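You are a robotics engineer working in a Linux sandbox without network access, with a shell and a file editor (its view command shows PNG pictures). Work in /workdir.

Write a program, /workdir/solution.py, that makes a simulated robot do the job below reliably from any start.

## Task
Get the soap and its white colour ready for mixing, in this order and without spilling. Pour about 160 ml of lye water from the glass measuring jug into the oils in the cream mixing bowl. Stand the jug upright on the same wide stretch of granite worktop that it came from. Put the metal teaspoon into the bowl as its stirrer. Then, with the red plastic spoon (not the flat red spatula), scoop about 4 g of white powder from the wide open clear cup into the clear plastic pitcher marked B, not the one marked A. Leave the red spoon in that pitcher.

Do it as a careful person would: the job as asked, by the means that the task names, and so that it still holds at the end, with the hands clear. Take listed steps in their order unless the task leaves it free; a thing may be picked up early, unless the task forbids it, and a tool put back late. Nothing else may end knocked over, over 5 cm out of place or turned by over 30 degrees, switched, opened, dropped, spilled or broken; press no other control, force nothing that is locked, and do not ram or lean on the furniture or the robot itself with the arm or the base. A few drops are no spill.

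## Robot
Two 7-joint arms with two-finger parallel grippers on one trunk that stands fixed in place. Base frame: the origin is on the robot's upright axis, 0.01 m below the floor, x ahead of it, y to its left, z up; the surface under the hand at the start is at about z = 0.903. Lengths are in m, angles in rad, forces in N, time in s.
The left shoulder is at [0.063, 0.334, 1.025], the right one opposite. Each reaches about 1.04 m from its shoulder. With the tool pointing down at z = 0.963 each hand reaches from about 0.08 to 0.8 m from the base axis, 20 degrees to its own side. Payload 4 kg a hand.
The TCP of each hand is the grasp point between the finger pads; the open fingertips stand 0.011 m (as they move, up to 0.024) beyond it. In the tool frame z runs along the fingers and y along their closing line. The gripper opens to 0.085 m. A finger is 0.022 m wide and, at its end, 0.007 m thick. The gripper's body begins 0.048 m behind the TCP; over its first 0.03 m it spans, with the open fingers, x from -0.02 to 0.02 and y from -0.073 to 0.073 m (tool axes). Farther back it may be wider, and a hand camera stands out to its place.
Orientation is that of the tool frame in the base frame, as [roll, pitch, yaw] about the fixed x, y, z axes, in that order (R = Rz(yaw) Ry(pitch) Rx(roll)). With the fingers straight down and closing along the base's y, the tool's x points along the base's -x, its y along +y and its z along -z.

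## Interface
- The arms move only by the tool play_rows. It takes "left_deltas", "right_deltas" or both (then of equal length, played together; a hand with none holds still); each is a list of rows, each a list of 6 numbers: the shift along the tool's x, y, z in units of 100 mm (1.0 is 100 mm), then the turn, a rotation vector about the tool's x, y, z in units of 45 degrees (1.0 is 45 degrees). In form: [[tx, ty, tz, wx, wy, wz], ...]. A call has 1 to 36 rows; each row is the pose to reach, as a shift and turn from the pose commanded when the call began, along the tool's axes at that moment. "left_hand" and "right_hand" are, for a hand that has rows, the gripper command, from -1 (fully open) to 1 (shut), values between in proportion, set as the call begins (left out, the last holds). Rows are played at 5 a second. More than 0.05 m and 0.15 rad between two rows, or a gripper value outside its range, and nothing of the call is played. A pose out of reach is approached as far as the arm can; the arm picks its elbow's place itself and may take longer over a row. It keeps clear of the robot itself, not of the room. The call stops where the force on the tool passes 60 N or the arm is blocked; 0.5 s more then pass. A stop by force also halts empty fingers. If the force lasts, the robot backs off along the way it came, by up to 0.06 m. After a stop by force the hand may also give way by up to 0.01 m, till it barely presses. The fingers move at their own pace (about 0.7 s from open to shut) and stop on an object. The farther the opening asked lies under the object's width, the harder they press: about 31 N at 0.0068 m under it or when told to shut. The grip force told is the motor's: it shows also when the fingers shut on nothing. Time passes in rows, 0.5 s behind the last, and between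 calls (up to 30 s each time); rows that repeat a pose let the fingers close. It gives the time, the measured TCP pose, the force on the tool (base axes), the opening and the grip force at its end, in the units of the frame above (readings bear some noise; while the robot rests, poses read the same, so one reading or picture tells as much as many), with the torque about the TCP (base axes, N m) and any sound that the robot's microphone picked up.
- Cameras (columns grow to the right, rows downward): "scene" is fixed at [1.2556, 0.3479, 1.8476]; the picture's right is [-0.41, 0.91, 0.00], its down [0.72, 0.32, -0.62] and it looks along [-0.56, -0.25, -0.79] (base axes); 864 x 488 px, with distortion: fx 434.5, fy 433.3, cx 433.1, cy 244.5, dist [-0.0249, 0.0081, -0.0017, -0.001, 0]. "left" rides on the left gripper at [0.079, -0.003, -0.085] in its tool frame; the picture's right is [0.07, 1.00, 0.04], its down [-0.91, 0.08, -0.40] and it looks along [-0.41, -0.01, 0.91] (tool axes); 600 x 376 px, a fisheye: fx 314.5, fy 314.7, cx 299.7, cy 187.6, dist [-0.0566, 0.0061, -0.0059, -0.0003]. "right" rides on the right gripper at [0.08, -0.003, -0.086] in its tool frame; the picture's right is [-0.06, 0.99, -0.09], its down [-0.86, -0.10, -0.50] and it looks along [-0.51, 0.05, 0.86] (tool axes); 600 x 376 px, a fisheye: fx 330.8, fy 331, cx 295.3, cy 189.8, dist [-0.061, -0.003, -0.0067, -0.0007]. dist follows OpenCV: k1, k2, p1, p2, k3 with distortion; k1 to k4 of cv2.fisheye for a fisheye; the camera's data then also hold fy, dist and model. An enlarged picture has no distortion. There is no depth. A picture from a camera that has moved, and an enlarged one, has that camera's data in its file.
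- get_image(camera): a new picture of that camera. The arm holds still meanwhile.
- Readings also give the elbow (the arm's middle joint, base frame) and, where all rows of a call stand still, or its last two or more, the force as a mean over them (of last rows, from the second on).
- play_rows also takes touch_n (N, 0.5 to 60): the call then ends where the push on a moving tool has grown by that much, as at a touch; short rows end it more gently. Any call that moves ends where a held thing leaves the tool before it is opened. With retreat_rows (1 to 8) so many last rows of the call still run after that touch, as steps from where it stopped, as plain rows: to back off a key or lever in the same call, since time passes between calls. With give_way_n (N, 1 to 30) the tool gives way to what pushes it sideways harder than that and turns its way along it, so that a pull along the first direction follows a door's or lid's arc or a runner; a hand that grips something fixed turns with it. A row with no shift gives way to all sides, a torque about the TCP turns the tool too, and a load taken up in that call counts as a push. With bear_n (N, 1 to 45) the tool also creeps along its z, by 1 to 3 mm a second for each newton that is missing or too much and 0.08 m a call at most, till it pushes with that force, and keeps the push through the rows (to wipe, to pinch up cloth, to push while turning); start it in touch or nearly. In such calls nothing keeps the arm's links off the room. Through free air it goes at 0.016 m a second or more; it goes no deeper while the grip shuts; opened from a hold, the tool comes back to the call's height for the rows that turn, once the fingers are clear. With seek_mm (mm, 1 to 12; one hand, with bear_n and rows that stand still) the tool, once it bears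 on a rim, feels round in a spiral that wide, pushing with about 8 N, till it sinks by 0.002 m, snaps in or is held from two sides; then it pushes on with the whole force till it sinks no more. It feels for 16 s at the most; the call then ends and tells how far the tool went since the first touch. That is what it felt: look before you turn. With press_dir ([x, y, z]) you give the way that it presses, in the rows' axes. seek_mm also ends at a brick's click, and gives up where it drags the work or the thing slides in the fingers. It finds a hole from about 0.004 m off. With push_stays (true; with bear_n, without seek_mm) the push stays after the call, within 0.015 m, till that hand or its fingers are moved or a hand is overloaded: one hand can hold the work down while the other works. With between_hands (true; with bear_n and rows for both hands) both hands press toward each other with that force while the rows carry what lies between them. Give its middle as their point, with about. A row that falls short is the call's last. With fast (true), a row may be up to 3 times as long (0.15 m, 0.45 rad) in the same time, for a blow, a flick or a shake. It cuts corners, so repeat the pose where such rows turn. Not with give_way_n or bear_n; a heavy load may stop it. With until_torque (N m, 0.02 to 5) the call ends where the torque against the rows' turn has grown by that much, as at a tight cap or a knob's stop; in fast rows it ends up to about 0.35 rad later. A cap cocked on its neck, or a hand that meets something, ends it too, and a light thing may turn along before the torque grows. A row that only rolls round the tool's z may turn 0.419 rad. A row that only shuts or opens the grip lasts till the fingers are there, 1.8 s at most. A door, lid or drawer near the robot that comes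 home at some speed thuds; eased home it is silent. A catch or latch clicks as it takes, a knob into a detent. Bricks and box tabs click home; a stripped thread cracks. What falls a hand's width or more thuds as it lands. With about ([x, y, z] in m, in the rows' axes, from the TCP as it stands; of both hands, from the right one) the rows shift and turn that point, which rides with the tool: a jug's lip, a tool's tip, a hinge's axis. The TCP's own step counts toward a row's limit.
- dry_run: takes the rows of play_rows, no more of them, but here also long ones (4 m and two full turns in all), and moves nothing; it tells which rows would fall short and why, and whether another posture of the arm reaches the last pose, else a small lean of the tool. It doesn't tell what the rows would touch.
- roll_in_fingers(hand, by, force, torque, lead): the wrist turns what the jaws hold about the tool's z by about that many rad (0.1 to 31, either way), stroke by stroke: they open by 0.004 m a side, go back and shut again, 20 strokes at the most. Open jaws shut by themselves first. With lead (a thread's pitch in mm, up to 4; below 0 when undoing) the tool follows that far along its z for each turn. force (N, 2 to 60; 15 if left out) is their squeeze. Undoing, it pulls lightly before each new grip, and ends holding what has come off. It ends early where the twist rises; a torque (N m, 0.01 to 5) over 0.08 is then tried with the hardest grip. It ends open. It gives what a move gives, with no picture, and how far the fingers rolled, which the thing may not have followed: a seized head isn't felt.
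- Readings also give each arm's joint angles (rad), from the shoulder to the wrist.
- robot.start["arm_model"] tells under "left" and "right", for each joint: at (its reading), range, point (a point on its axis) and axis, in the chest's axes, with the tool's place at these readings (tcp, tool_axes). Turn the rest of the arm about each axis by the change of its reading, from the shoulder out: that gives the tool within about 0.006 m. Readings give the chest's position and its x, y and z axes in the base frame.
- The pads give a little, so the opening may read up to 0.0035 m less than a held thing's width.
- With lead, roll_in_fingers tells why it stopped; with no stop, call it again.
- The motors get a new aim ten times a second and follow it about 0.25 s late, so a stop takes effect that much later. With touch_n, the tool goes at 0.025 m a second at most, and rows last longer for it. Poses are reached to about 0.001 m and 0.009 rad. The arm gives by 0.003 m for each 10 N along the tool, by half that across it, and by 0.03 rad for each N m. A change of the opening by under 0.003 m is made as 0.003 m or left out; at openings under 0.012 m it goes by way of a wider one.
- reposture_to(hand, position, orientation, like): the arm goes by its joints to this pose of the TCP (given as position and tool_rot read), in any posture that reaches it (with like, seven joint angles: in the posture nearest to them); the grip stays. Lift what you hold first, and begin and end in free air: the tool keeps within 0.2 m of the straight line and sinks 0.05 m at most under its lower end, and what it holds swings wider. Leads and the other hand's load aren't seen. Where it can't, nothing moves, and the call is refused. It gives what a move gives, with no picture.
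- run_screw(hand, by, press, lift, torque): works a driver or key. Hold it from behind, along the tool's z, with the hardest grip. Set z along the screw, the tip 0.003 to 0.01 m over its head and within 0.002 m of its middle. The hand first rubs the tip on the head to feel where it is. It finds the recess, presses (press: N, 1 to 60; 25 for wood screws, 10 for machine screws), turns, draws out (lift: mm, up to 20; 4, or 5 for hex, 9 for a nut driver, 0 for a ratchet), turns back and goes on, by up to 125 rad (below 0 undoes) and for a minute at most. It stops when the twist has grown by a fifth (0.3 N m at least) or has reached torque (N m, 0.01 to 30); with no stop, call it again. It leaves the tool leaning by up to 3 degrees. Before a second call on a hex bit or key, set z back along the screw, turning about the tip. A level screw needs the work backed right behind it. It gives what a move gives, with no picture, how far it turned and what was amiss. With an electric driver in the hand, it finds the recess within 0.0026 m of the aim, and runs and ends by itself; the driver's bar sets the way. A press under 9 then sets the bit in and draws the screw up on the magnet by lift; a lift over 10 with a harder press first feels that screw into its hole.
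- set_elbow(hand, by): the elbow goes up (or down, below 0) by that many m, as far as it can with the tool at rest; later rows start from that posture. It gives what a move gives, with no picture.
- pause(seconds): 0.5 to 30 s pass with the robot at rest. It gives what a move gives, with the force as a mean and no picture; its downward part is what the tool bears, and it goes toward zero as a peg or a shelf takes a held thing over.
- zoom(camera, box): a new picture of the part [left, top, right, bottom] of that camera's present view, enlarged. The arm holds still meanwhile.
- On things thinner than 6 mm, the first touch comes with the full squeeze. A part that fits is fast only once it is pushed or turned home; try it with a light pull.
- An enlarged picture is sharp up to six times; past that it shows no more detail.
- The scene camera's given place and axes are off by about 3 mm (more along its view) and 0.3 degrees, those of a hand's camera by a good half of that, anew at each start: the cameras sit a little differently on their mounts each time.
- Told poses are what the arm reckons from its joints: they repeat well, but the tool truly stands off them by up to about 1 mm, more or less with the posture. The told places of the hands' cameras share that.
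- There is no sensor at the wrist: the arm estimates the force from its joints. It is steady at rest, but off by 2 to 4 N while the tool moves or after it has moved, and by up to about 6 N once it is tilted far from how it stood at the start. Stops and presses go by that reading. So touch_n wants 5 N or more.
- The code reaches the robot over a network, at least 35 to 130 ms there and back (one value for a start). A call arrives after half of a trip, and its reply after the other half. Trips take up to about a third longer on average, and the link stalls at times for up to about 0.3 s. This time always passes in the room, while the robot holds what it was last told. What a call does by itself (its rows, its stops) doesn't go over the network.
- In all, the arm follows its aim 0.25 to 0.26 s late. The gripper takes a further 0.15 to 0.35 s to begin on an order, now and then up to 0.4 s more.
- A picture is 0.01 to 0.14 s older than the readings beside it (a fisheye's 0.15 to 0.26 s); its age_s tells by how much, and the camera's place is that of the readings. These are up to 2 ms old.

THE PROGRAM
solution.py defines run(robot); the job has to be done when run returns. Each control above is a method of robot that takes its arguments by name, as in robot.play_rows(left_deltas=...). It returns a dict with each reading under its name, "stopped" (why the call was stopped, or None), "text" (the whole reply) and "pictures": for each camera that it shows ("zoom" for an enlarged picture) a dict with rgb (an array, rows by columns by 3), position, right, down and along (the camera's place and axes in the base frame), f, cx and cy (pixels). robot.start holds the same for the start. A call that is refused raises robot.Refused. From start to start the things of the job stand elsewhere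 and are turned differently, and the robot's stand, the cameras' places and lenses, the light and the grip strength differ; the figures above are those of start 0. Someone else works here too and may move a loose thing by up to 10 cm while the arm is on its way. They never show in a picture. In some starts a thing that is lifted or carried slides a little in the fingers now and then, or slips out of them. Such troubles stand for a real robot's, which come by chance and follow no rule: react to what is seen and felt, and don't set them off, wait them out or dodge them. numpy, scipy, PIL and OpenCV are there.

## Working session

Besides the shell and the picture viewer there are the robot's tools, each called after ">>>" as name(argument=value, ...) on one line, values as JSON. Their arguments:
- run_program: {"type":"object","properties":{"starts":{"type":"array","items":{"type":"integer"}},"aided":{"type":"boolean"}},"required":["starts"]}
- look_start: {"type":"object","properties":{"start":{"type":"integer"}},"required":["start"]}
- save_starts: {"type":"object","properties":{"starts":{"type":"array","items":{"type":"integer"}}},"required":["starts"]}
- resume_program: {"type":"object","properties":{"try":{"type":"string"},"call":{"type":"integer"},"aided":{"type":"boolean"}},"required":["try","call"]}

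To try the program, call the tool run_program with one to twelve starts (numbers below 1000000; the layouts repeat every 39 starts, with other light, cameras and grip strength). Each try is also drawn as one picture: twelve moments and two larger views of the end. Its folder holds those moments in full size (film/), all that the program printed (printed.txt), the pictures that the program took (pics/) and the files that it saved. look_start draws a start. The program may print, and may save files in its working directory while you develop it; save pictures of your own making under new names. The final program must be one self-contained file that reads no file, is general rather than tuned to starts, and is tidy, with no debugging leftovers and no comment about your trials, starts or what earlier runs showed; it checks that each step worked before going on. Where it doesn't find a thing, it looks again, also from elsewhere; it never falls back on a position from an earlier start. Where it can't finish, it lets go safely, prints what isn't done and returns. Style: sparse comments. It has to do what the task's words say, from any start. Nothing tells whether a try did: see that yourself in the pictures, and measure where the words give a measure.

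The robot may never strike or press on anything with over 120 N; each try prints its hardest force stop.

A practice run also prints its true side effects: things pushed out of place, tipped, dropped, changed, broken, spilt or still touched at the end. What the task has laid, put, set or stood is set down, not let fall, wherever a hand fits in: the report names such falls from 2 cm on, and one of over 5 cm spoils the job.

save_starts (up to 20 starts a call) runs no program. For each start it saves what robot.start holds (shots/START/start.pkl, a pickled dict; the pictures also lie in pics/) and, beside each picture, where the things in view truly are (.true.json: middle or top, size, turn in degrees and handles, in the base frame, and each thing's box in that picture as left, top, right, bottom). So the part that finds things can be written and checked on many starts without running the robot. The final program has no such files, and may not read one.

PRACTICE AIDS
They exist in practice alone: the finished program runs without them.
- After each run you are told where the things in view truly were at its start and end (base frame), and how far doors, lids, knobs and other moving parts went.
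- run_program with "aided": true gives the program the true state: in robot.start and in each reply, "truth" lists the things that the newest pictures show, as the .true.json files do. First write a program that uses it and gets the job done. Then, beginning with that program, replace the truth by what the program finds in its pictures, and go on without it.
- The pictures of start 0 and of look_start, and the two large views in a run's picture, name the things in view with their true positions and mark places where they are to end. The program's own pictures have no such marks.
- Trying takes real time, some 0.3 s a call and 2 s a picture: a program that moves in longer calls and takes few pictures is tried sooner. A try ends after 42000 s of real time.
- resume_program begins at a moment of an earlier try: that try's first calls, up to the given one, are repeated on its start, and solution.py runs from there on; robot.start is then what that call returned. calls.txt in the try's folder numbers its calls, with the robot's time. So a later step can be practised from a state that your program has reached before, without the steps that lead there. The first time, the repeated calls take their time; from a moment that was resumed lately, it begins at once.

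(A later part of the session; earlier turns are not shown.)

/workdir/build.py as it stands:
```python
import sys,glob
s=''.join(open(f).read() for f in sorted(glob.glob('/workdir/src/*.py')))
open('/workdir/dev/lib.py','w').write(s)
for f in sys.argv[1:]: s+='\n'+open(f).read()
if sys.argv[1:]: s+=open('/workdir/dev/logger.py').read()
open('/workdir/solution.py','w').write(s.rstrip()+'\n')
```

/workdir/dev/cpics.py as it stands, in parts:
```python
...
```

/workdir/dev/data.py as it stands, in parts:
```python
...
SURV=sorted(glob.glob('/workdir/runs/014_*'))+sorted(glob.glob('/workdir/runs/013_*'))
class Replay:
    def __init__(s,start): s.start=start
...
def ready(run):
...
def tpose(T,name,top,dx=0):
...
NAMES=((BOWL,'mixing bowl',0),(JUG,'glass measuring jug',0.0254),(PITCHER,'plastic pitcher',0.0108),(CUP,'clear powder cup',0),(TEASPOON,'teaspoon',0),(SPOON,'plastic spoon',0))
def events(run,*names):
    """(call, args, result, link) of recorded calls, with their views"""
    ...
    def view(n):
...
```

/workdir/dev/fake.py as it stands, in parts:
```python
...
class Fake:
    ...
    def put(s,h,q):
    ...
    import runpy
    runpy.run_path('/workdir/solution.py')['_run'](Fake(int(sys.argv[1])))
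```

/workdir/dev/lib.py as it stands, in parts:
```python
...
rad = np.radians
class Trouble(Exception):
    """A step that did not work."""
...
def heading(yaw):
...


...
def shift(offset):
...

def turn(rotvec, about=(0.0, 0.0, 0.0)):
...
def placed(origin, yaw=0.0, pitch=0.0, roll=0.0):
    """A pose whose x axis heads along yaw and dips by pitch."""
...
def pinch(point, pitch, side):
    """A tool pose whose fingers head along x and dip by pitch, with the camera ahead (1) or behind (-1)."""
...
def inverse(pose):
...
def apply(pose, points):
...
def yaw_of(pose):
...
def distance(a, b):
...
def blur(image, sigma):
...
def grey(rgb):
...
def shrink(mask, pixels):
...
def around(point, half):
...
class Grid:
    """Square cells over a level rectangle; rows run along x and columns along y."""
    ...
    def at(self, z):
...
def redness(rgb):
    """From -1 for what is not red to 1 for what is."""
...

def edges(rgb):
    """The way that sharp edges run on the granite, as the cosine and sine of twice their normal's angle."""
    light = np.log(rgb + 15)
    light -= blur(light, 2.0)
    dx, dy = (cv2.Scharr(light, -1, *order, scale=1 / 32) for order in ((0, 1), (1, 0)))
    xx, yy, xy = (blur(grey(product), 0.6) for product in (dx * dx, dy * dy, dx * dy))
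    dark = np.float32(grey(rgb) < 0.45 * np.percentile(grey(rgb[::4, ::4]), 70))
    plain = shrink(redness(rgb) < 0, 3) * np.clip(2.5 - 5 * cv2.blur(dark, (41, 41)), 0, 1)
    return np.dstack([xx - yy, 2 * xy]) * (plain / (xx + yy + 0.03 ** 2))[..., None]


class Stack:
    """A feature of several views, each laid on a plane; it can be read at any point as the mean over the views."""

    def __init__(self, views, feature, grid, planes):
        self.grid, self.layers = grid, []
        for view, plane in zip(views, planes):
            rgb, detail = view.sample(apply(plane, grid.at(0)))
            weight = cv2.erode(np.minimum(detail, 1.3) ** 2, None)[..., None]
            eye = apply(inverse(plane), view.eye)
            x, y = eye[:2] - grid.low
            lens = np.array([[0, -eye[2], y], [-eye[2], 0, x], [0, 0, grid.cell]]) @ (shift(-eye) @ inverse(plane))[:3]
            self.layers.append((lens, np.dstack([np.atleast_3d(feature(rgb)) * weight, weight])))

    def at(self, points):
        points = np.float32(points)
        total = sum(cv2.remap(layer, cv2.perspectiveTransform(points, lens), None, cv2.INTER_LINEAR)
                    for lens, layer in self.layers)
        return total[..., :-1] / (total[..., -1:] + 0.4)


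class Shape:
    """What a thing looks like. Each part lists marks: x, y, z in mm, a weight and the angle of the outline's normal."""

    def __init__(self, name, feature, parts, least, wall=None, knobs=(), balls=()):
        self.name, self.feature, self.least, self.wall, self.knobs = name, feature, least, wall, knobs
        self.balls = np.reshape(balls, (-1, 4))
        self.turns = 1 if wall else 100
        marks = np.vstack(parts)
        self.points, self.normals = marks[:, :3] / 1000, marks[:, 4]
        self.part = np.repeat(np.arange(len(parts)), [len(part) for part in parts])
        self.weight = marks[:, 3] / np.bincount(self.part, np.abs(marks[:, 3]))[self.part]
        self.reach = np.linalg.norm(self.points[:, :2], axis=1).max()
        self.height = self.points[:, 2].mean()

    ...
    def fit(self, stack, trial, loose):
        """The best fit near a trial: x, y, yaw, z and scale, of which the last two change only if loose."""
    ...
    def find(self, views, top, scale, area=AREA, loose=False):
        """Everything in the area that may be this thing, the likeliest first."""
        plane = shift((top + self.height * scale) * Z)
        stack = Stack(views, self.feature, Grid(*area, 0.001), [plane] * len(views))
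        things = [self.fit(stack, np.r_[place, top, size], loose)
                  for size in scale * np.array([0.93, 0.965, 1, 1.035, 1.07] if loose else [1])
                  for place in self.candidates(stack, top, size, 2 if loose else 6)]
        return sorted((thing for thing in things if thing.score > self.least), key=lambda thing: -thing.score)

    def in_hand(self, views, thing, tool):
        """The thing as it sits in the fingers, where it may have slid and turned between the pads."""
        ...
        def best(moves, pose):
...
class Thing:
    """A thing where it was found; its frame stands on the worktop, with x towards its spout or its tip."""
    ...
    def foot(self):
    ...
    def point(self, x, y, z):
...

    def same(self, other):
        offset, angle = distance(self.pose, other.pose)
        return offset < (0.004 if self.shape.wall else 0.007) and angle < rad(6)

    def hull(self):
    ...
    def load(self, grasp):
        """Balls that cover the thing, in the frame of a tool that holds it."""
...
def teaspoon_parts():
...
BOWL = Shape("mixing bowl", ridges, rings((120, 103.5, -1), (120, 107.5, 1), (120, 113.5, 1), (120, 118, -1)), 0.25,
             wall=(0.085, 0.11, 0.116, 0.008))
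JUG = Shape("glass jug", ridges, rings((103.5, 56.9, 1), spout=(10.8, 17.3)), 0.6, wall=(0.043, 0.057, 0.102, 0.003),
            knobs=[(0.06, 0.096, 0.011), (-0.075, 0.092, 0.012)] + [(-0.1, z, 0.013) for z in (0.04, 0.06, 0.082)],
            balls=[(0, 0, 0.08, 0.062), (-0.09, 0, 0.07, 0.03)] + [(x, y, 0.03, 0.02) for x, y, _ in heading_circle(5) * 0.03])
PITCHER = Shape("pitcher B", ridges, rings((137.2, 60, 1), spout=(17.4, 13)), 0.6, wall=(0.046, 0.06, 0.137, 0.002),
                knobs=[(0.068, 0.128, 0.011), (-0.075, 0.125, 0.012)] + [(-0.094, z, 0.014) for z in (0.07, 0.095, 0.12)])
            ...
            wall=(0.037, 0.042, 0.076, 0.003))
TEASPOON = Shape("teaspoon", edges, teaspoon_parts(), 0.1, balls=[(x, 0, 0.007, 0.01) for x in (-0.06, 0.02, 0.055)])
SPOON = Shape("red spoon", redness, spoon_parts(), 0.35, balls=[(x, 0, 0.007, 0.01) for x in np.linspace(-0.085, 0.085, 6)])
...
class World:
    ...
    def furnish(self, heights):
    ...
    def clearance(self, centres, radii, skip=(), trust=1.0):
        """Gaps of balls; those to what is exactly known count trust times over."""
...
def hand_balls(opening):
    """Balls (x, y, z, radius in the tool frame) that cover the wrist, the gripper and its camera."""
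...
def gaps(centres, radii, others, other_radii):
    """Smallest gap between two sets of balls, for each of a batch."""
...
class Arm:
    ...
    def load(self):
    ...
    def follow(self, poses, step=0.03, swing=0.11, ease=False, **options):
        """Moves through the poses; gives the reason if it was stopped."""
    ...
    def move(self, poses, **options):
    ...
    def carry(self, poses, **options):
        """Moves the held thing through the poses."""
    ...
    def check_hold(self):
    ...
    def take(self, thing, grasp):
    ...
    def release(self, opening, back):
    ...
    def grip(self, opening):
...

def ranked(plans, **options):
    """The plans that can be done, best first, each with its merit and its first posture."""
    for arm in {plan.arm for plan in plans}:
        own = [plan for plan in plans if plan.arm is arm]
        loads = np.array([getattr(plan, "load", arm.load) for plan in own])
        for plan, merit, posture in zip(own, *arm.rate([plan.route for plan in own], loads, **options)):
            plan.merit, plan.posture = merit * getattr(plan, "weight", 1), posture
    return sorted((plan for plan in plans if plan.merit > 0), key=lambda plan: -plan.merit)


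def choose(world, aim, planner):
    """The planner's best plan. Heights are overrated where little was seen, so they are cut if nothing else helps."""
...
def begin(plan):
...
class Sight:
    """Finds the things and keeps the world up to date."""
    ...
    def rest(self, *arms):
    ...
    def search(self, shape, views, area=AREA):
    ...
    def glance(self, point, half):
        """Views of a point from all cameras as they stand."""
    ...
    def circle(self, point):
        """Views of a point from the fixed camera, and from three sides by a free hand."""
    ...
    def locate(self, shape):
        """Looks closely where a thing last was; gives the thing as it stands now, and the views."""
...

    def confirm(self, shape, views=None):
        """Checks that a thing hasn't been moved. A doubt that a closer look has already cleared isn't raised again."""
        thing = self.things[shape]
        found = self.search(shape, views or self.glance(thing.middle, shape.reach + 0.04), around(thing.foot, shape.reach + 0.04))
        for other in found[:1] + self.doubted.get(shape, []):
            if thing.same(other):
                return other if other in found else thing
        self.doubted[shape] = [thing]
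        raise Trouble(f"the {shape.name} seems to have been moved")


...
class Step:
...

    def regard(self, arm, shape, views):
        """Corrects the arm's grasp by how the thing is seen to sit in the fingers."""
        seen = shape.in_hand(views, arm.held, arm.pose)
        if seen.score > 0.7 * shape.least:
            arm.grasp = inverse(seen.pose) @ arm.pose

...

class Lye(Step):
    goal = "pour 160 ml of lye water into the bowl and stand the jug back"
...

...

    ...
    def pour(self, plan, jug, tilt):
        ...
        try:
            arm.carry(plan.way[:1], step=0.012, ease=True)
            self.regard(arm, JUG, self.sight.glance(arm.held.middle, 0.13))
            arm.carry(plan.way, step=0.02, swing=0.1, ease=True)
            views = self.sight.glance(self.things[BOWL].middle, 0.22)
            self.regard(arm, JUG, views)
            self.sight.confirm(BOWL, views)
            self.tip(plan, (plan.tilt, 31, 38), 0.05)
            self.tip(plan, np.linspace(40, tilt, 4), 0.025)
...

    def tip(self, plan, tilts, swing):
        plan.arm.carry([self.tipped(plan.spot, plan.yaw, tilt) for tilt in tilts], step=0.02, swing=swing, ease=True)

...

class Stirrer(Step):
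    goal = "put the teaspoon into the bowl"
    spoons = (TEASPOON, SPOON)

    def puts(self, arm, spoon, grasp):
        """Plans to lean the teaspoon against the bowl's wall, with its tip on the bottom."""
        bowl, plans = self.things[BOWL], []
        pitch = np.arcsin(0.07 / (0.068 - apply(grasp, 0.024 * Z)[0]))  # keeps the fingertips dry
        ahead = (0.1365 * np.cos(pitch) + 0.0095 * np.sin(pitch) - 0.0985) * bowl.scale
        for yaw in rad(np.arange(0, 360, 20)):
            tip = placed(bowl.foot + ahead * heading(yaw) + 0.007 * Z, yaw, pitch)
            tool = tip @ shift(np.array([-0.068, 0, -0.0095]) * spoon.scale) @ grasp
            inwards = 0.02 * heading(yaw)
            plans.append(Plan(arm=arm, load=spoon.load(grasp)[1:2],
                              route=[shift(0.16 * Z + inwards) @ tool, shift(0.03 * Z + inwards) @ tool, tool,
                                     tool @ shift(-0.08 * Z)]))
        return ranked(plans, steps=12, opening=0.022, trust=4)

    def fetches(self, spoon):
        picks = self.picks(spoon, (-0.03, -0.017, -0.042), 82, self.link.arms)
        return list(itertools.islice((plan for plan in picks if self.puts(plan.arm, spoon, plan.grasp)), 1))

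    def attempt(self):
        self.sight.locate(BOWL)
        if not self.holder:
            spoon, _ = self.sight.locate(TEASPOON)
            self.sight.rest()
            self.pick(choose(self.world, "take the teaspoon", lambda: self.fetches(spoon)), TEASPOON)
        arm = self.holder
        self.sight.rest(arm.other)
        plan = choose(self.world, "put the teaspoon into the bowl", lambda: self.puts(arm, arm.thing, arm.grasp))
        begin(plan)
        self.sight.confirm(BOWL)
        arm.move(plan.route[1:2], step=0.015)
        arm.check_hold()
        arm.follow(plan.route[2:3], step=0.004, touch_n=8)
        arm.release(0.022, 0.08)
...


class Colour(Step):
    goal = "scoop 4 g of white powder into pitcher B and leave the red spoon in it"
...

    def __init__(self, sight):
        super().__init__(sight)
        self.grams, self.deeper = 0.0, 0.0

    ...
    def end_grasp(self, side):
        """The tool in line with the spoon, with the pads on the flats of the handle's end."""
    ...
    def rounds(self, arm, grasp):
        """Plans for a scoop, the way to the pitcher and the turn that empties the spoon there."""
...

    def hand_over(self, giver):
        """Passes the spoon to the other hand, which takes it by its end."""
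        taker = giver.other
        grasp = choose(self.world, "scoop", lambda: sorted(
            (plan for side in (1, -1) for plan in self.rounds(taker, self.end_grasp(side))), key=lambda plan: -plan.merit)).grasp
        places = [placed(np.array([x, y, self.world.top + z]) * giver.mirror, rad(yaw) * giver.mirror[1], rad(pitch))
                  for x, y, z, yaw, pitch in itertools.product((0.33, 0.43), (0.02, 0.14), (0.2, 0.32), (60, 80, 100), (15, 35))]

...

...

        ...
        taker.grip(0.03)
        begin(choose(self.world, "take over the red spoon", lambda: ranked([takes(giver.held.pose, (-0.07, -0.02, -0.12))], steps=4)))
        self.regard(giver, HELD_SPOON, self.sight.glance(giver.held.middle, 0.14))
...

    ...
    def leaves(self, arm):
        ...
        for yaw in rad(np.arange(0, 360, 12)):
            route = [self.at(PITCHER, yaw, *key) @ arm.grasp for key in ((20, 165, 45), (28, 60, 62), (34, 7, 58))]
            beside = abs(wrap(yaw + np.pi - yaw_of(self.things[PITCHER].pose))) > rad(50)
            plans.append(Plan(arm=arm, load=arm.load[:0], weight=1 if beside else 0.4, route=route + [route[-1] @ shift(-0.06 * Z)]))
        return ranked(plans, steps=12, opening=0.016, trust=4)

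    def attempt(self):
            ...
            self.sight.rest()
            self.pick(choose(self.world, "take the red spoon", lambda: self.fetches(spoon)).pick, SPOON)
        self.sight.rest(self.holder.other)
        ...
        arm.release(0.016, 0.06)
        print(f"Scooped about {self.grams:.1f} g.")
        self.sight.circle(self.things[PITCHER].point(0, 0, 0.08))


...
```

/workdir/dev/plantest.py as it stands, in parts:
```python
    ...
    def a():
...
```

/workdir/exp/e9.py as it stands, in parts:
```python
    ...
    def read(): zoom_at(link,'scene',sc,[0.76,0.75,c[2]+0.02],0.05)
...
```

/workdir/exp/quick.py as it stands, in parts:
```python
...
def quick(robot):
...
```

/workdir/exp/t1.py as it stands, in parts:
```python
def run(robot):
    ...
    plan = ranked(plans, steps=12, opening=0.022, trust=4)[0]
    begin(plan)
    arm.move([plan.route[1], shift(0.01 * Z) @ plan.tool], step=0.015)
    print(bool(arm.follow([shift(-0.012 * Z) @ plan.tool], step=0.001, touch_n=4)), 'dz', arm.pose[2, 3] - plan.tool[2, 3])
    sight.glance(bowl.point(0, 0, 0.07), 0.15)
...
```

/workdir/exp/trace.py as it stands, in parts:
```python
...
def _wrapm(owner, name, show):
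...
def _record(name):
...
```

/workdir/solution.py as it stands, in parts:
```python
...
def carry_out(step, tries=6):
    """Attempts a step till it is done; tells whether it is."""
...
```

View /workdir/v/a.png

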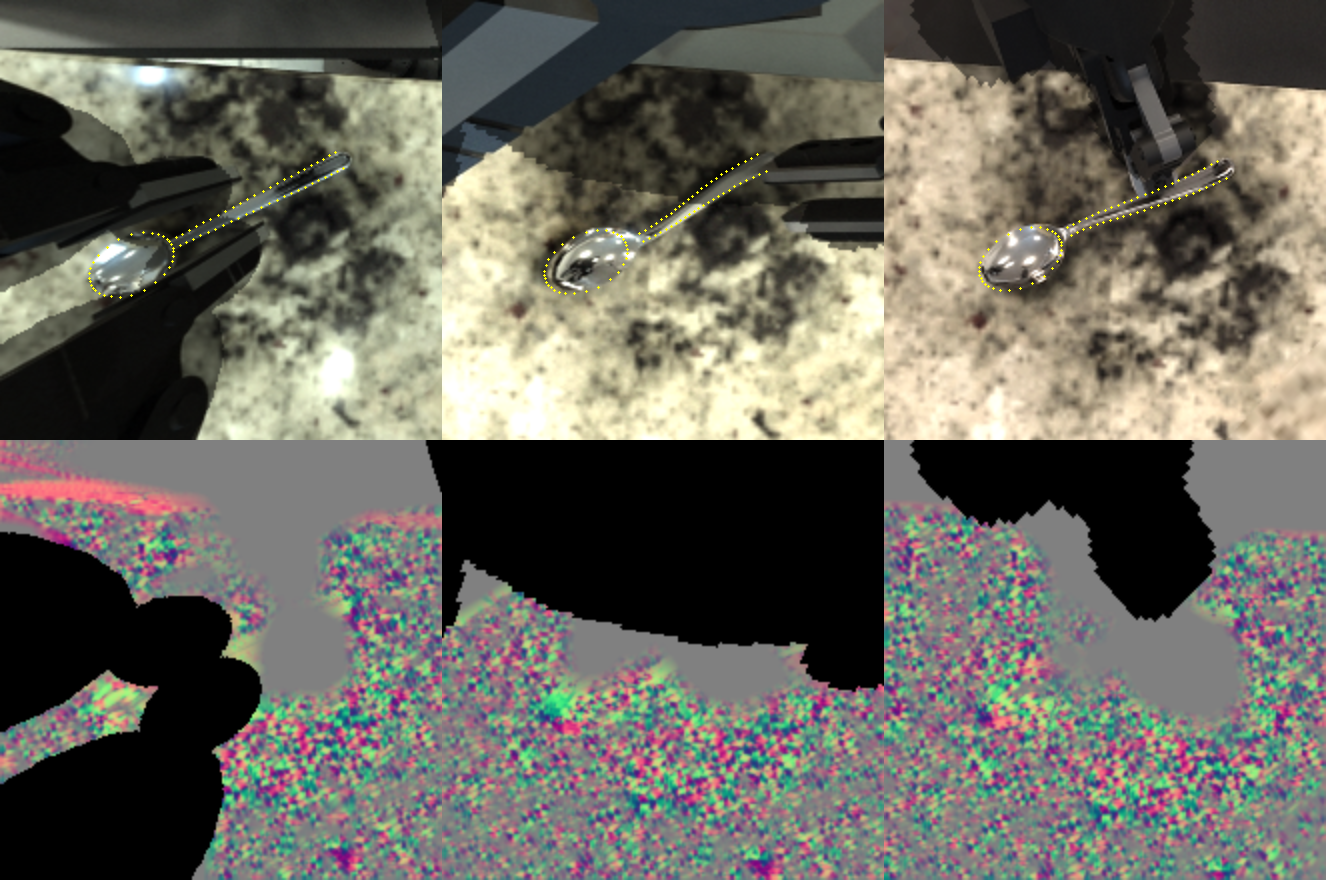

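```bash
cd /workdir && export OPENBLAS_NUM_THREADS=1; cat > dev/teatest.py <<'EOF'
import sys;sys.path.insert(0,'/workdir/dev')
from data import *
from multiprocessing import Pool
cv2.setNumThreads(1)
def variant(thr,a,pre=0,eps=0.03):
    def f(rgb):
        light = np.log(rgb + 15)
        light = (blur(light,pre) if pre else light) - blur(light, 2.0)
        dx, dy = (cv2.Scharr(light, -1, *order, scale=1 / 32) for order in ((0, 1), (1, 0)))
        xx, yy, xy = (blur(grey(product), 0.6) for product in (dx * dx, dy * dy, dx * dy))
        dark = np.float32(grey(rgb) < thr * np.percentile(grey(rgb[::4, ::4]), 70))
        plain = shrink(redness(rgb) < 0, 3) * np.clip(a - 5 * cv2.blur(dark, (41, 41)), 0, 1)
        return np.dstack([xx - yy, 2 * xy]) * (plain / (xx + yy + eps ** 2))[..., None]
    return f
def one(r):
    import lib
    link,V,T,top=ready(r);s=T['mixing bowl']['size'][0]/0.235;out=r[-3:];W=link.world;S=Sight(link)
    W.things.update({sh:Thing(sh,tpose(T,n,top,dx*s),s,1) for sh,n,dx in NAMES});P=W.things.pop(TEASPOON).foot
    W.furnish(np.load('/workdir/cache/h%d.npy'%(int(r.split('start')[1])%39)));TEASPOON.least=0
    for v in [(0.45,2.5),(0.3,4),(0,9),(0,9,0.6,0.02)]:
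        TEASPOON.feature=lib.edges=variant(*v);F=S.search(TEASPOON,V)
        sc=[(np.linalg.norm(f.foot-P)<0.015,f.score,f.score+2*np.minimum(W.clearance(f.hull()+0.05*Z,0),0.03).mean()-0.06) for f in F]
        g=[x for x in sc if x[0]] or [(0,0,0)];b=[x for x in sc if not x[0]] or [(0,0,0)]
        out+=' | %.2f/%.2f  %.2f/%.2f r%d'%(g[0][1],b[0][1],g[0][2],max(x[2] for x in b),sum(x[1]>g[0][1] for x in b))
    return out
with Pool(2) as p:
    for o in p.imap(one,sys.argv[1:] or SURV): print(o)
EOF
python3 dev/teatest.py
```

```text
t39 | 0.33/0.17  0.33/0.16 r0 | 0.33/0.24  0.33/0.24 r0 | 0.33/0.28  0.33/0.27 r0 | 0.33/0.29  0.33/0.29 r0
t40 | 0.35/0.16  0.35/0.15 r0 | 0.35/0.18  0.35/0.17 r0 | 0.35/0.20  0.35/0.16 r0 | 0.35/0.21  0.35/0.17 r0
t41 | 0.30/0.19  0.30/0.15 r0 | 0.36/0.25  0.36/0.23 r0 | 0.36/0.27  0.36/0.27 r0 | 0.36/0.30  0.36/0.28 r0
t44 | 0.34/0.14  0.34/0.13 r0 | 0.34/0.22  0.34/0.22 r0 | 0.34/0.25  0.34/0.25 r0 | 0.35/0.26  0.35/0.26 r0
t48 | 0.27/0.24  0.27/0.18 r0 | 0.30/0.25  0.30/0.21 r0 | 0.30/0.25  0.30/0.21 r0 | 0.31/0.25  0.31/0.23 r0
t50 | 0.32/0.22  0.32/0.19 r0 | 0.32/0.25  0.32/0.19 r0 | 0.32/0.25  0.32/0.25 r0 | 0.33/0.27  0.33/0.25 r0
t52 | 0.39/0.19  0.39/0.19 r0 | 0.39/0.24  0.39/0.21 r0 | 0.39/0.26  0.39/0.21 r0 | 0.39/0.27  0.39/0.22 r0
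t53 | 0.28/0.15  0.28/0.15 r0 | 0.32/0.21  0.32/0.21 r0 | 0.32/0.24  0.32/0.24 r0 | 0.32/0.25  0.32/0.25 r0
t56 | 0.25/0.18  0.25/0.13 r0 | 0.25/0.21  0.25/0.21 r0 | 0.25/0.22  0.25/0.21 r0 | 0.26/0.23  0.26/0.22 r0
t58 | 0.18/0.17  0.18/0.12 r0 | 0.22/0.21  0.22/0.19 r0 | 0.22/0.22  0.22/0.19 r1 | 0.22/0.24  0.22/0.20 r1
t59 | 0.35/0.16  0.35/0.14 r0 | 0.35/0.22  0.35/0.22 r0 | 0.35/0.23  0.35/0.23 r0 | 0.35/0.25  0.35/0.25 r0
t63 | 0.31/0.17  0.31/0.12 r0 | 0.31/0.23  0.31/0.23 r0 | 0.31/0.26  0.31/0.26 r0 | 0.32/0.27  0.32/0.27 r0
t16 | 0.22/0.18  0.22/0.17 r0 | 0.27/0.25  0.27/0.25 r0 | 0.27/0.25  0.27/0.25 r0 | 0.29/0.28  0.29/0.28 r0
rt7 | 0.35/0.18  0.35/0.17 r0 | 0.35/0.21  0.35/0.19 r0 | 0.35/0.26  0.35/0.24 r0 | 0.35/0.26  0.35/0.25 r0
```

```bash
cd /workdir
python3 - <<'EOF'
import re
def sub(f,a,b,c=1):
    s=open(f).read(); assert a in s,(f,a[:60]); open(f,'w').write(s.replace(a,b) if c==0 else s.replace(a,b,c))
open('dev/ed.py','w').write('''def sub(f,a,b,c=1):
    f='/workdir/src/'+f+'.py' if '/' not in f else f
    s=open(f).read(); assert a in s,(f,a[:60]); open(f,'w').write(s.replace(a,b) if c==0 else s.replace(a,b,c))
def span(f,a,z,b):
    """replace from a up to (not including) z"""
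    f='/workdir/src/'+f+'.py' if '/' not in f else f
    s=open(f).read(); i=s.index(a); j=s.index(z,i+1) if z else len(s); open(f,'w').write(s[:i]+b+s[j:])
''')
EOF
PYTHONPATH=dev python3 - <<'EOF'
from ed import *
span('07_things','def edges(rgb):','class Stack:','''def edges(rgb):
    """The way that sharp edges run, as the cosine and sine of twice their normal's angle."""
    light = np.log(rgb + 15)
    light -= blur(light, 2.0)
    dx, dy = (cv2.Scharr(light, -1, *order, scale=1 / 32) for order in ((0, 1), (1, 0)))
    xx, yy, xy = (blur(grey(product), 0.6) for product in (dx * dx, dy * dy, dx * dy))
    return np.dstack([xx - yy, 2 * xy]) / (xx + yy + 0.03 ** 2)[..., None]


def edges_on_granite(rgb):
    """Edges, without those of red and of black things."""
    dark = np.float32(grey(rgb) < 0.45 * np.percentile(grey(rgb[::4, ::4]), 70))
    return edges(rgb) * (shrink(redness(rgb) < 0, 3) * np.clip(2.7 - 5 * cv2.blur(dark, (41, 41)), 0.3, 1))[..., None]


''')
sub('07_things','''    def __init__(self, name, feature, parts, least, wall=None, knobs=(), balls=()):
        self.name, self.feature, self.least, self.wall, self.knobs = name, feature, least, wall, knobs
''','''    def __init__(self, name, feature, parts, least, wall=None, knobs=(), balls=(), sought=None):
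        self.name, self.least, self.wall, self.knobs = name, least, wall, knobs
        self.feature, self.sought = feature, sought or feature
''')
sub('07_things','''        plane = shift((top + self.height * scale) * Z)
        stack = Stack(views, self.feature, Grid(*area, 0.001), [plane] * len(views))
''','''        stack = Stack(views, self.sought, Grid(*area, 0.001), [shift((top + self.height * scale) * Z)] * len(views))
''')
sub('07_things','''    def same(self, other):
        offset, angle = distance(self.pose, other.pose)
        return offset < (0.004 if self.shape.wall else 0.007) and angle < rad(6)
''','''    def seen_in(self, views):
        """Whether the views show the thing at this place."""
        shape, planes = self.shape, [shift(self.middle)] * len(views)
        stack = Stack(views, shape.feature, Grid(*around((0, 0), shape.reach + 0.05), 0.001), planes)
        seen = shape.fit(stack, np.r_[self.foot[:2], yaw_of(self.pose), self.foot[2], self.scale], False)
        offset, angle = distance(self.pose, seen.pose)
        return seen.score > 0.1 + 0.2 * shape.least and offset < (0.004 if shape.wall else 0.006) and angle < rad(10)
''')
sub('07_things','TEASPOON = Shape("teaspoon", edges, teaspoon_parts(), 0.1, balls=','TEASPOON = Shape("teaspoon", edges, teaspoon_parts(), 0.1, sought=edges_on_granite,\n                 balls=')
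span('11_sight','    def confirm(self',None,'''    def confirm(self, shape, views=None):
        """Checks that a thing hasn't been moved. A doubt that a closer look has cleared isn't raised again."""
        thing = self.things[shape]
        if not thing.seen_in(views or self.glance(thing.middle, shape.reach + 0.04)):
            doubted, self.doubted[shape] = self.doubted.get(shape), thing
            if not doubted or np.dot(distance(doubted.pose, thing.pose), (1, 0.05)) > 0.005:
                raise Trouble(f"the {shape.name} seems to have been moved")
''')
span('12_job','    def regard(self','class Lye(Step)','''    def regard(self, arm, shape, views, beyond=0.0):
        """Corrects the arm's grasp where the thing is seen to have slid in the fingers."""
        held = arm.held
        seen = shape.in_hand(views, held, arm.pose)
        slid = np.linalg.norm(seen.middle - held.middle) + 0.1 * distance(seen.pose, held.pose)[1]
        if seen.score > 0.5 * shape.least and slid > beyond:
            arm.grasp = inverse(seen.pose) @ arm.pose

    def picks(self, spoon, spots, pitches, arms):
        """Plans to take a lying spoon by its handle; the first of the spots and of the pitches is liked best."""
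        plans = []
        for spot, pitch, side, roll in itertools.product(spots, pitches, (1, -1), (0, 8, -8, 15, -15)):
            grasp = pinch((spot, 0, 0.001 + 0.011 * abs(np.cos(rad(pitch)))), rad(pitch), side) @ shift(-0.024 * Z)
            tool = shift(0.016 * abs(rad(roll)) * Z) @ spoon.pose @ turn(rad(roll) * X) @ grasp
            weight = 0.96 ** abs(pitch - pitches[0]) * 0.9 ** abs(roll) * (1 - 10 * abs(spot - spots[0]))
            plans += [Plan(arm=arm, grasp=grasp, tool=tool, weight=weight,
                           route=[shift(z * Z) @ tool for z in (0.08, 0.01)]) for arm in arms]
        return ranked(plans, steps=3, opening=0.018, trust=4)

    def pick(self, plan, spoon):
        """Feels for the worktop with the fingertips, and shuts them just over it."""
        arm = plan.arm
        arm.grip(0.018)
        begin(plan)
        arm.move([shift(0.03 * Z) @ plan.tool], step=0.015)
        self.sight.confirm(spoon.shape)
        arm.move([shift(0.008 * Z) @ plan.tool], step=0.005, touch_n=12)
        arm.follow([shift(-0.007 * Z) @ plan.tool], step=0.001, touch_n=5)
        arm.move([shift(0.001 * Z) @ arm.pose])
        arm.take(spoon, plan.grasp)
        arm.move(plan.route[:1], step=0.012, ease=True)
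        arm.check_hold()


''')
sub('12_job','''            arm.carry(plan.way[:1], step=0.012, ease=True)
            self.regard(arm, JUG, self.sight.glance(arm.held.middle, 0.13))
            arm.carry(plan.way, step=0.02, swing=0.1, ease=True)
            views = self.sight.glance(self.things[BOWL].middle, 0.22)
            self.regard(arm, JUG, views)
            self.sight.confirm(BOWL, views)
''','''            arm.carry(plan.way[:1], step=0.012, ease=True)
            self.check_seat(arm)
            arm.carry(plan.way, step=0.02, swing=0.1, ease=True)
            self.sight.confirm(BOWL)
            self.check_seat(arm)
''')
sub('12_job','''        self.regard(arm, JUG, self.sight.glance(arm.held.middle, 0.13))
''','''        self.check_seat(arm)
''')
sub('12_job','''    def tip(self, plan''','''    def check_seat(self, arm):
        self.regard(arm, JUG, [self.link.view(arm.side)], beyond=0.0065)

    def tip(self, plan''')
span('12_job','class Stirrer(Step)','class Colour(Step)','''class Stirrer(Step):
    goal = "put the teaspoon into the bowl"
    spoons = (TEASPOON, SPOON)
    LEAN = 59

    def puts(self, arm, spoon, grasp):
        """Plans to lean the teaspoon against the bowl's wall, so steeply that it doesn't slide under the oils."""
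        bowl, pitch, plans = self.things[BOWL], rad(self.LEAN), []
        ahead = (0.1365 * np.cos(pitch) + 0.0095 * np.sin(pitch) - 0.104) * bowl.scale
        for yaw in rad(np.arange(0, 360, 15)):
            tip = placed(bowl.foot + ahead * heading(yaw) + 0.014 * Z, yaw, pitch)
            tool = tip @ shift(np.array([-0.068, 0, -0.0095]) * spoon.scale) @ grasp
            route = [shift(z * Z + 0.025 * heading(yaw)) @ tool for z in (0.15, 0.025)]
            plans.append(Plan(arm=arm, load=spoon.load(grasp)[1:2], route=route + [tool, tool @ shift(-0.08 * Z)]))
        return ranked(plans, steps=12, opening=0.018, trust=4)

    def fetches(self, spoon):
        picks = self.picks(spoon, (-0.01, 0.0), (76, 68, 60), self.link.arms)
        for pick in picks[:24]:
            pick.merit *= max((put.merit for put in self.puts(pick.arm, spoon, pick.grasp)), default=0)
        return by_merit(picks[:24])

    def attempt(self):
        self.sight.locate(BOWL)
        if not self.holder:
            spoon, _ = self.sight.locate(TEASPOON)
            self.sight.rest()
            self.pick(choose(self.world, "take the teaspoon", lambda: self.fetches(spoon)), spoon)
        arm = self.holder
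        self.sight.rest(arm.other)
        plan = choose(self.world, "put the teaspoon into the bowl", lambda: self.puts(arm, arm.thing, arm.grasp))
        self.lean_in(plan, BOWL)
        self.sight.circle(self.things[BOWL].point(0, 0, 0.06))


''')
sub('12_job','''        arm.move(plan.route[:1], step=0.012, ease=True)
        arm.check_hold()
''','''        arm.move(plan.route[:1], step=0.012, ease=True)
        arm.check_hold()

    def lean_in(self, plan, vessel):
        """Lowers the held spoon into a vessel till its tip touches the bottom, and lets go."""
        arm = plan.arm
        begin(plan)
        self.sight.confirm(vessel)
        arm.move(plan.route[1:-1], step=0.012, swing=0.06, ease=True)
        arm.check_hold()
        arm.follow([shift(-0.014 * Z) @ plan.route[-2]], step=0.001, touch_n=4)
        arm.release(0.018, 0.08)
''')
sub('10_arm','''    return sorted((plan for plan in plans if plan.merit > 0), key=lambda plan: -plan.merit)
''','''    return by_merit(plans)
''')
sub('10_arm','''def ranked(plans''','''def by_merit(plans):
    return sorted((plan for plan in plans if plan.merit > 0), key=lambda plan: -plan.merit)


def ranked(plans''')
span('12_job','''    def fetches(self, spoon):
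        plans = []
        for giver''','''    def hand_over''','''    def fetches(self, spoon):
        """Plans to take the spoon so that its end stays free for the other hand, which then has to scoop."""
        plans, hand = [], hand_balls(0.03)
        for giver, side in itertools.product(self.link.arms, (1, -1)):
            taker = apply(self.end_grasp(side), hand[:, :3])
            picks = [pick for pick in self.picks(spoon, (0.005, 0.035, -0.025), (90, 80, 100, 68, 112), [giver])
                     if gaps(apply(pick.grasp, hand[:, :3]), hand[:, 3], taker, hand[:, 3]) > 0.015]
            plans += [Plan(pick=pick, side=side, merit=pick.merit * plan.merit) for pick in picks[:1]
                      for plan in self.rounds(giver.other, self.end_grasp(side))[:1]]
        return by_merit(plans)

''')
sub('12_job','''lambda: sorted(
            (plan for side in (1, -1) for plan in self.rounds(taker, self.end_grasp(side))), key=lambda plan: -plan.merit)).grasp''','''lambda: by_merit(
            plan for side in (1, -1) for plan in self.rounds(taker, self.end_grasp(side)))).grasp''')
sub('12_job','(-0.07, -0.02, -0.12))], steps=4)','(-0.07, -0.055, -0.12))], steps=4)')
sub('12_job','.pick, SPOON)','.pick, spoon)')
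sub('12_job','(34, 7, 58))]','(34, 12, 58))]')
sub('12_job','route[-1] @ shift(-0.06 * Z)]))\n        return ranked(plans, steps=12, opening=0.016','route[-1] @ shift(-0.08 * Z)]))\n        return ranked(plans, steps=12, opening=0.018')
span('12_job','''        begin(plan)
        self.sight.confirm(PITCHER)
        arm.move(plan.route[1:2]''','''        print(f"Scooped''','''        self.lean_in(plan, PITCHER)
''')
EOF
cat >> exp/trace.py <<'EOF'
_wrapm(Thing, 'seen_in', _record('seen_in')); _wrapm(Thing, 'seen_in', lambda r, s, v: None if r else 'NOT ' + s.shape.name)
EOF
python3 build.py; export OPENBLAS_NUM_THREADS=1; python3 dev/plantest.py bc
```

```text
 0* | r 0.87 w1.00 put 0.95 1s | r 0.27 w0.70 round 0.52 leave 0.79 3s
 1* | l 0.28 w0.43 put 0.94 0s | l 0.93 w1.00 round 0.67 leave 0.71 4s
 2* | l 0.53 w1.00 put 0.95 1s | l 0.94 w1.00 round 0.57 leave 0.95 3s
 3  | l 0.92 w1.00 put 0.95 1s | l 0.95 w1.00 round 0.65 leave 0.32 3s
 4  | l 0.92 w1.00 put 0.95 1s | r 0.87 w1.00 round 0.67 leave 0.96 4s
 5* | l 0.18 w0.43 put 0.94 1s | r 0.79 w1.00 round 0.53 leave 0.92 3s
 6  | r 0.90 w1.00 put 0.96 1s | l 0.95 w1.00 round 0.61 leave 0.94 3s
 7* | l 0.88 w1.00 put 0.95 1s | l 0.94 w1.00 round 0.48 leave 0.89 2s
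 8  | l 0.91 w1.00 put 0.95 1s | l 0.94 w1.00 round 0.68 leave 0.61 3s
 9* | l 0.29 w1.00 put 0.95 SHARE0.6 2s | l 0.93 w1.00 round 0.67 leave 0.81 3s
10  | l 0.89 w1.00 put 0.94 1s | l 0.94 w1.00 round 0.67 leave 0.93 3s
11* | l 0.89 w1.00 put 0.94 1s | l 0.92 w1.00 round 0.68 leave 0.94 3s
12  | l 0.12 w0.39 put 0.57 1s | l 0.94 w1.00 round 0.63 leave 0.94 3s
13* | l 0.89 w1.00 put 0.95 1s | l 0.93 w1.00 round 0.67 leave 0.40 2s
14* | l 0.34 w1.00 put 0.95 1s | r 0.47 w0.66 round 0.52 leave 0.95 2s
15  | l 0.90 w1.00 put 0.94 1s | r 0.59 w1.00 round 0.64 leave 0.87 4s
16* | l 0.63 w1.00 put 0.95 1s | r 0.94 w1.00 round 0.50 leave 0.95 2s
17* | l 0.59 w1.00 put 0.94 1s | l 0.93 w1.00 round 0.67 leave 0.77 4s
18  | l 0.54 w1.00 put 0.95 1s | l 0.16 w0.29 round 0.56 leave 0.48 3s
19* | l 0.23 w1.00 put 0.95 1s | r 0.94 w1.00 round 0.48 leave 0.97 3s
20* | l 0.83 w1.00 put 0.94 1s | l 0.43 w0.47 round 0.65 leave 0.94 3s
21  | l 0.55 w1.00 put 0.94 1s | r 0.94 w1.00 round 0.65 leave 0.95 3s
22  | l 0.69 w1.00 put 0.94 1s | l 0.95 w1.00 round 0.70 leave 0.91 3s
23  | r 0.36 w0.52 put 0.92 1s | l 0.93 w1.00 round 0.65 leave 0.37 3s
24* | l 0.43 w1.00 put 0.94 1s | l 0.48 w0.70 round 0.63 leave 0.36 3s
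25  | l 0.86 w1.00 put 0.94 1s | r 0.96 w1.00 round 0.67 leave 0.95 4s
26  | l 0.37 w1.00 put 0.95 1s | l 0.67 w1.00 round 0.68 leave 0.91 3s
27  | l 0.89 w1.00 put 0.94 1s | l 0.94 w1.00 round 0.69 leave 0.94 3s
28  | l 0.47 w1.00 put 0.94 1s | l 0.93 w1.00 round 0.69 leave 0.94 3s
29  | l 0.81 w1.00 put 0.95 1s | l 0.66 w0.70 round 0.71 leave 0.95 2s
30  | r 0.89 w1.00 put 0.95 1s | l 0.88 w1.00 round 0.68 leave 0.94 3s
31  | r 0.88 w1.00 put 0.94 1s | l 0.96 w1.00 round 0.64 leave 0.15 3s
32  | l 0.62 w1.00 put 0.95 1s | l 0.93 w1.00 round 0.67 leave 0.93 3s
33  | l 0.91 w1.00 put 0.95 1s | l 0.38 w0.41 round 0.65 leave 0.93 2s
34  | l 0.84 w1.00 put 0.95 1s | l 0.94 w1.00 round 0.72 leave 0.93 2s
35  | r 0.89 w1.00 put 0.95 1s | l 0.81 w1.00 round 0.65 leave 0.92 3s
36  | r 0.85 w1.00 put 0.95 1s | l 0.93 w1.00 round 0.61 leave 0.92 3s
37  | l 0.88 w1.00 put 0.94 1s | l 0.95 w1.00 round 0.66 leave 0.93 3s
38  | l 0.64 w1.00 put 0.94 1s | l 0.83 w1.00 round 0.23 leave 0.94 2s
```

```bash
cd /workdir && cat > exp/t2.py <<'EOF'

def run(robot):
    sight = quick(robot)
    Stirrer.LEAN = 51
    sight.circle = lambda p: (sight.rest(), sight.glance(p, 0.15))[1]
    carry_out(Stirrer(sight), 1)
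    carry_out(Colour(sight), 2)
LIMIT = 1500
EOF
python3 build.py exp/trace.py exp/quick.py exp/t2.py; export OPENBLAS_NUM_THREADS=1; mkdir -p /tmp/f && cd /tmp/f && sed -i "s/runpy.run_path('\/workdir\/solution.py')\['_run'\]/runpy.run_path('\/workdir\/solution.py')['run']/" /workdir/dev/fake.py && timeout 500 python3 /workdir/dev/fake.py 3; cut -c1-140 out.txt | head -20
```

```text
real 5 s | Trouble: there is no way to scoop.
  #4 t0 choose take the teaspoon: merit 0.92 share 1.0 left (1.1s)
  #11 t0 take left opening 0.0050 z 0.0209 (0.0s)
  #12 t0 choose put the teaspoon into the bowl: merit 0.97 share 1.0 left (0.0s)
  #26 t0 choose take the red spoon: merit 0.61 share 1.0  (2.7s)
  #34 t0 take left opening 0.0050 z 0.0190 (0.0s)
Trouble: there is no way to scoop.
Trouble: there is no way to scoop.
```

```bash
cd /workdir && PYTHONPATH=dev python3 - <<'EOF'
from ed import *
span('12_job','''        taker = giver.other
''','''        places = [''','''        taker, grasp = giver.other, self.end_grasp(self.fetch.side)
''')
sub('12_job','''            self.pick(choose(self.world, "take the red spoon", lambda: self.fetches(spoon)).pick, spoon)
''','''            self.fetch = choose(self.world, "take the red spoon", lambda: self.fetches(spoon))
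            self.pick(self.fetch.pick, spoon)
''')
sub('12_job','self.grams, self.deeper = 0.0, 0.0','self.grams, self.deeper, self.fetch = 0.0, 0.0, None')
EOF
python3 build.py exp/trace.py exp/quick.py exp/t2.py; export OPENBLAS_NUM_THREADS=1; cd /tmp/f && timeout 500 python3 /workdir/dev/fake.py 3; cut -c1-140 out.txt | sed -n 6,20p
```

```text
real 19 s | Trouble: too little powder came up.
  #35 t0 choose offer the red spoon: merit 0.92 share 1.0 left (0.1s)
  #37 t0 choose take over the red spoon: merit 0.56 share 1.0 right (0.0s)
  #44 t0 in_hand red spoon score 0.01 d [-0.  0. -0.] mm w [ 0. -0. -0.] deg (0.1s)
  #46 t0 take right opening 0.0050 z 0.2523 (0.0s)
  #50 t0 choose scoop: merit 0.67 share 1.0 right (0.5s)
  #52 t0 choose look at the red spoon: merit 0.97 share 1.0 left (0.0s)
  #60 t0 in_hand red spoon score 0.04 d [0. 0. 0.] mm w [-0.  0. -0.] deg (0.1s)
  #66 t0 choose look at the red spoon: merit 0.97 share 1.0 left (0.0s)
  #74 t0 powder_on 5.20 (0.0s)
  #76 t0 choose scoop: merit 0.67 share 1.0 right (0.5s)
  #78 t0 choose look at the red spoon: merit 0.97 share 1.0 left (0.0s)
  #86 t0 in_hand red spoon score 0.04 d [0. 0. 0.] mm w [-0.  0. -0.] deg (0.1s)
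  #92 t0 choose look at the red spoon: merit 0.97 share 1.0 left (0.0s)
  #100 t0 powder_on 5.20 (0.0s)
  #102 t0 choose scoop: merit 0.67 share 1.0 right (0.5s)
```

>>> run_program(starts=[1017,2032], aided=true)

```text
start 1017: the program ran to its end; ended at 177 s after 103 calls; force stops 0; side effects: spoon is still touched; picture: runs/025_start1017/film.png
truly, at the start (base frame, m): glass measuring jug middle [0.481, -0.304, 0.949], turned 126.0 degrees; mixing bowl middle [0.579, 0.009, 0.957], turned -170.0 degrees; teaspoon middle [0.273, 0.358, 0.904], turned 178.0 degrees; plastic spoon middle [0.338, -0.073, 0.9], turned 117.0 degrees; clear powder cup middle [0.292, 0.122, 0.936], turned 123.0 degrees; plastic pitcher middle [0.648, 0.269, 0.966], turned 152.0 degrees
truly, at the end (base frame, m): glass measuring jug middle [0.481, -0.304, 0.949], turned 126.0 degrees; mixing bowl middle [0.579, 0.009, 0.957], turned -170.0 degrees; granite worktop top [0.661, 0.003, 0.897], turned -174.0 degrees; teaspoon middle [0.627, -0.019, 0.953], turned 151.0 degrees; plastic spoon middle [0.629, 0.205, 1.106], turned 84.0 degrees; clear powder cup middle [0.292, 0.122, 0.936], turned 123.0 degrees; plastic pitcher middle [0.648, 0.269, 0.966], turned 152.0 degrees; menthol jar middle [0.848, 0.179, 0.938], turned -143.0 degrees; small mica pot middle [0.816, -0.03, 0.918], turned -174.0 degrees; green mica pouch middle [0.934, 0.03, 0.998], turned -80.0 degrees; wooden soap mould middle [0.619, 0.446, 0.941], turned -173.0 degrees; tub lid middle [0.853, 0.417, 1.004], turned -38.0 degrees; clear cup lid middle [0.908, 0.304, 0.904], turned 180.0 degrees; kaolin clay tub middle [0.853, 0.417, 0.953], turned -38.0 degrees; gold jar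 lid middle [0.97, 0.213, 0.903], turned 177.0 degrees
real 331 s | Trouble: there is no way to leave the red spoon in the pitcher.

start 2032: the program ran to its end; ended at 180 s after 95 calls; force stops 0; side effects: none; picture: runs/025_start2032/film.png
truly, at the start (base frame, m): glass measuring jug middle [0.502, -0.294, 0.944], turned 125.0 degrees; mixing bowl middle [0.61, -0.03, 0.952], turned 180.0 degrees; teaspoon middle [0.395, 0.34, 0.899], turned -166.0 degrees; plastic spoon middle [0.32, -0.232, 0.895], turned 91.0 degrees; clear powder cup middle [0.51, 0.175, 0.93], turned 40.0 degrees; plastic pitcher middle [0.665, 0.191, 0.96], turned 16.0 degrees; tub lid middle [0.406, 0.519, 1.003], turned -16.0 degrees
truly, at the end (base frame, m): glass measuring jug middle [0.502, -0.294, 0.944], turned 125.0 degrees; mixing bowl middle [0.61, -0.03, 0.952], turned 180.0 degrees; teaspoon middle [0.657, -0.057, 0.948], turned 149.0 degrees; plastic spoon middle [0.666, 0.204, 0.972], turned -72.0 degrees; clear powder cup middle [0.51, 0.175, 0.93], turned 40.0 degrees; plastic pitcher middle [0.666, 0.189, 0.96], turned 16.0 degrees; tub lid middle [0.406, 0.519, 1.003], turned -16.0 degrees; shea butter tub middle [0.406, 0.519, 0.952], turned -16.0 degrees
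truly, parts that move: kitchen scale tare button slides from 0 (shut) to 2 (open) mm: -0 at the start, -0 to -0 on the way, -0 at the end
real 286 s | Scooped about 4.4 g.
```

```bash
cd /workdir && for s in 1017 2032; do grep -v "changed by as much" runs/025_start$s/out.txt | cut -c1-130; done; python3 dev/cpics.py 025_start2032 42:99 5 300 zoom
```

```text
  #4 t15 choose take the teaspoon: merit 0.91 share 1.0 left (1.3s)
  #11 t30 take left opening 0.0073 z 0.0271 (0.0s)
  #12 t32 choose put the teaspoon into the bowl: merit 0.97 share 1.0 left (0.1s)
  #26 t55 choose take the red spoon: merit 0.61 share 1.0  (3.1s)
  #34 t75 take left opening 0.0080 z 0.0251 (0.0s)
  #35 t77 choose offer the red spoon: merit 0.91 share 1.0 left (0.1s)
  #37 t84 choose take over the red spoon: merit 0.55 share 1.0 right (0.0s)
  #43 t87 in_hand red spoon score 0.61 d [ 1.  -0.2 -5.6] mm w [-1.9 -1.2 -1.3] deg (0.1s)
  #45 t92 take right opening 0.0038 z 0.2199 (0.0s)
  #50 t103 choose scoop: merit 0.68 share 1.0 right (0.6s)
  #52 t107 choose look at the red spoon: merit 0.98 share 1.0 left (0.0s)
  #60 t111 in_hand red spoon score 0.92 d [-1.5 -1.8  1.3] mm w [-1.7 -1.   1.4] deg (0.1s)
  #66 t122 choose look at the red spoon: merit 0.98 share 1.0 left (0.0s)
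  #74 t126 powder_on 5.14 (0.0s)
  #76 t136 choose scoop: merit 0.66 share 1.0 right (0.6s)
  #78 t143 choose look at the red spoon: merit 0.98 share 1.0 left (0.0s)
  #86 t147 in_hand red spoon score 0.94 d [-0.7 -0.1  0.2] mm w [-1.3 -0.3 -0. ] deg (0.1s)
  #92 t158 choose look at the red spoon: merit 0.98 share 1.0 left (0.0s)
  #100 t162 powder_on 3.83 (0.0s)
Trouble: there is no way to leave the red spoon in the pitcher.
Trouble: there is no way to leave the red spoon in the pitcher.
  #4 t17 choose take the teaspoon: merit 0.90 share 1.0 left (1.2s)
  #12 t34 take left opening 0.0073 z 0.0268 (0.0s)
  #13 t36 choose put the teaspoon into the bowl: merit 0.97 share 1.0 left (0.1s)
  #27 t59 choose take the red spoon: merit 0.60 share 1.0  (5.0s)
  #34 t80 take right opening 0.0079 z 0.0250 (0.0s)
  #35 t83 choose offer the red spoon: merit 0.90 share 1.0 right (0.1s)
  #38 t94 choose take over the red spoon: merit 0.56 share 1.0 left (0.0s)
  #44 t97 in_hand red spoon score 0.76 d [-4.7 -2.1 -4.2] mm w [-1.3  1.9 -0. ] deg (0.1s)
  #46 t102 take left opening 0.0040 z 0.2543 (0.0s)
  #50 t113 choose scoop: merit 0.69 share 1.0 left (1.5s)
  #53 t121 choose look at the red spoon: merit 0.95 share 1.0 right (0.0s)
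  #63 t131 in_hand red spoon score 0.90 d [ 0.3 -0.4  0.2] mm w [ 1.1 -0.3  0.2] deg (0.1s)
  #69 t141 choose look at the red spoon: merit 0.95 share 1.0 right (0.0s)
  #79 t149 powder_on 4.39 (0.0s)
  #82 t163 choose leave the red spoon in the pitcher: merit 0.98 share 1.0 left (0.1s)
Scooped about 4.4 g.
11
```

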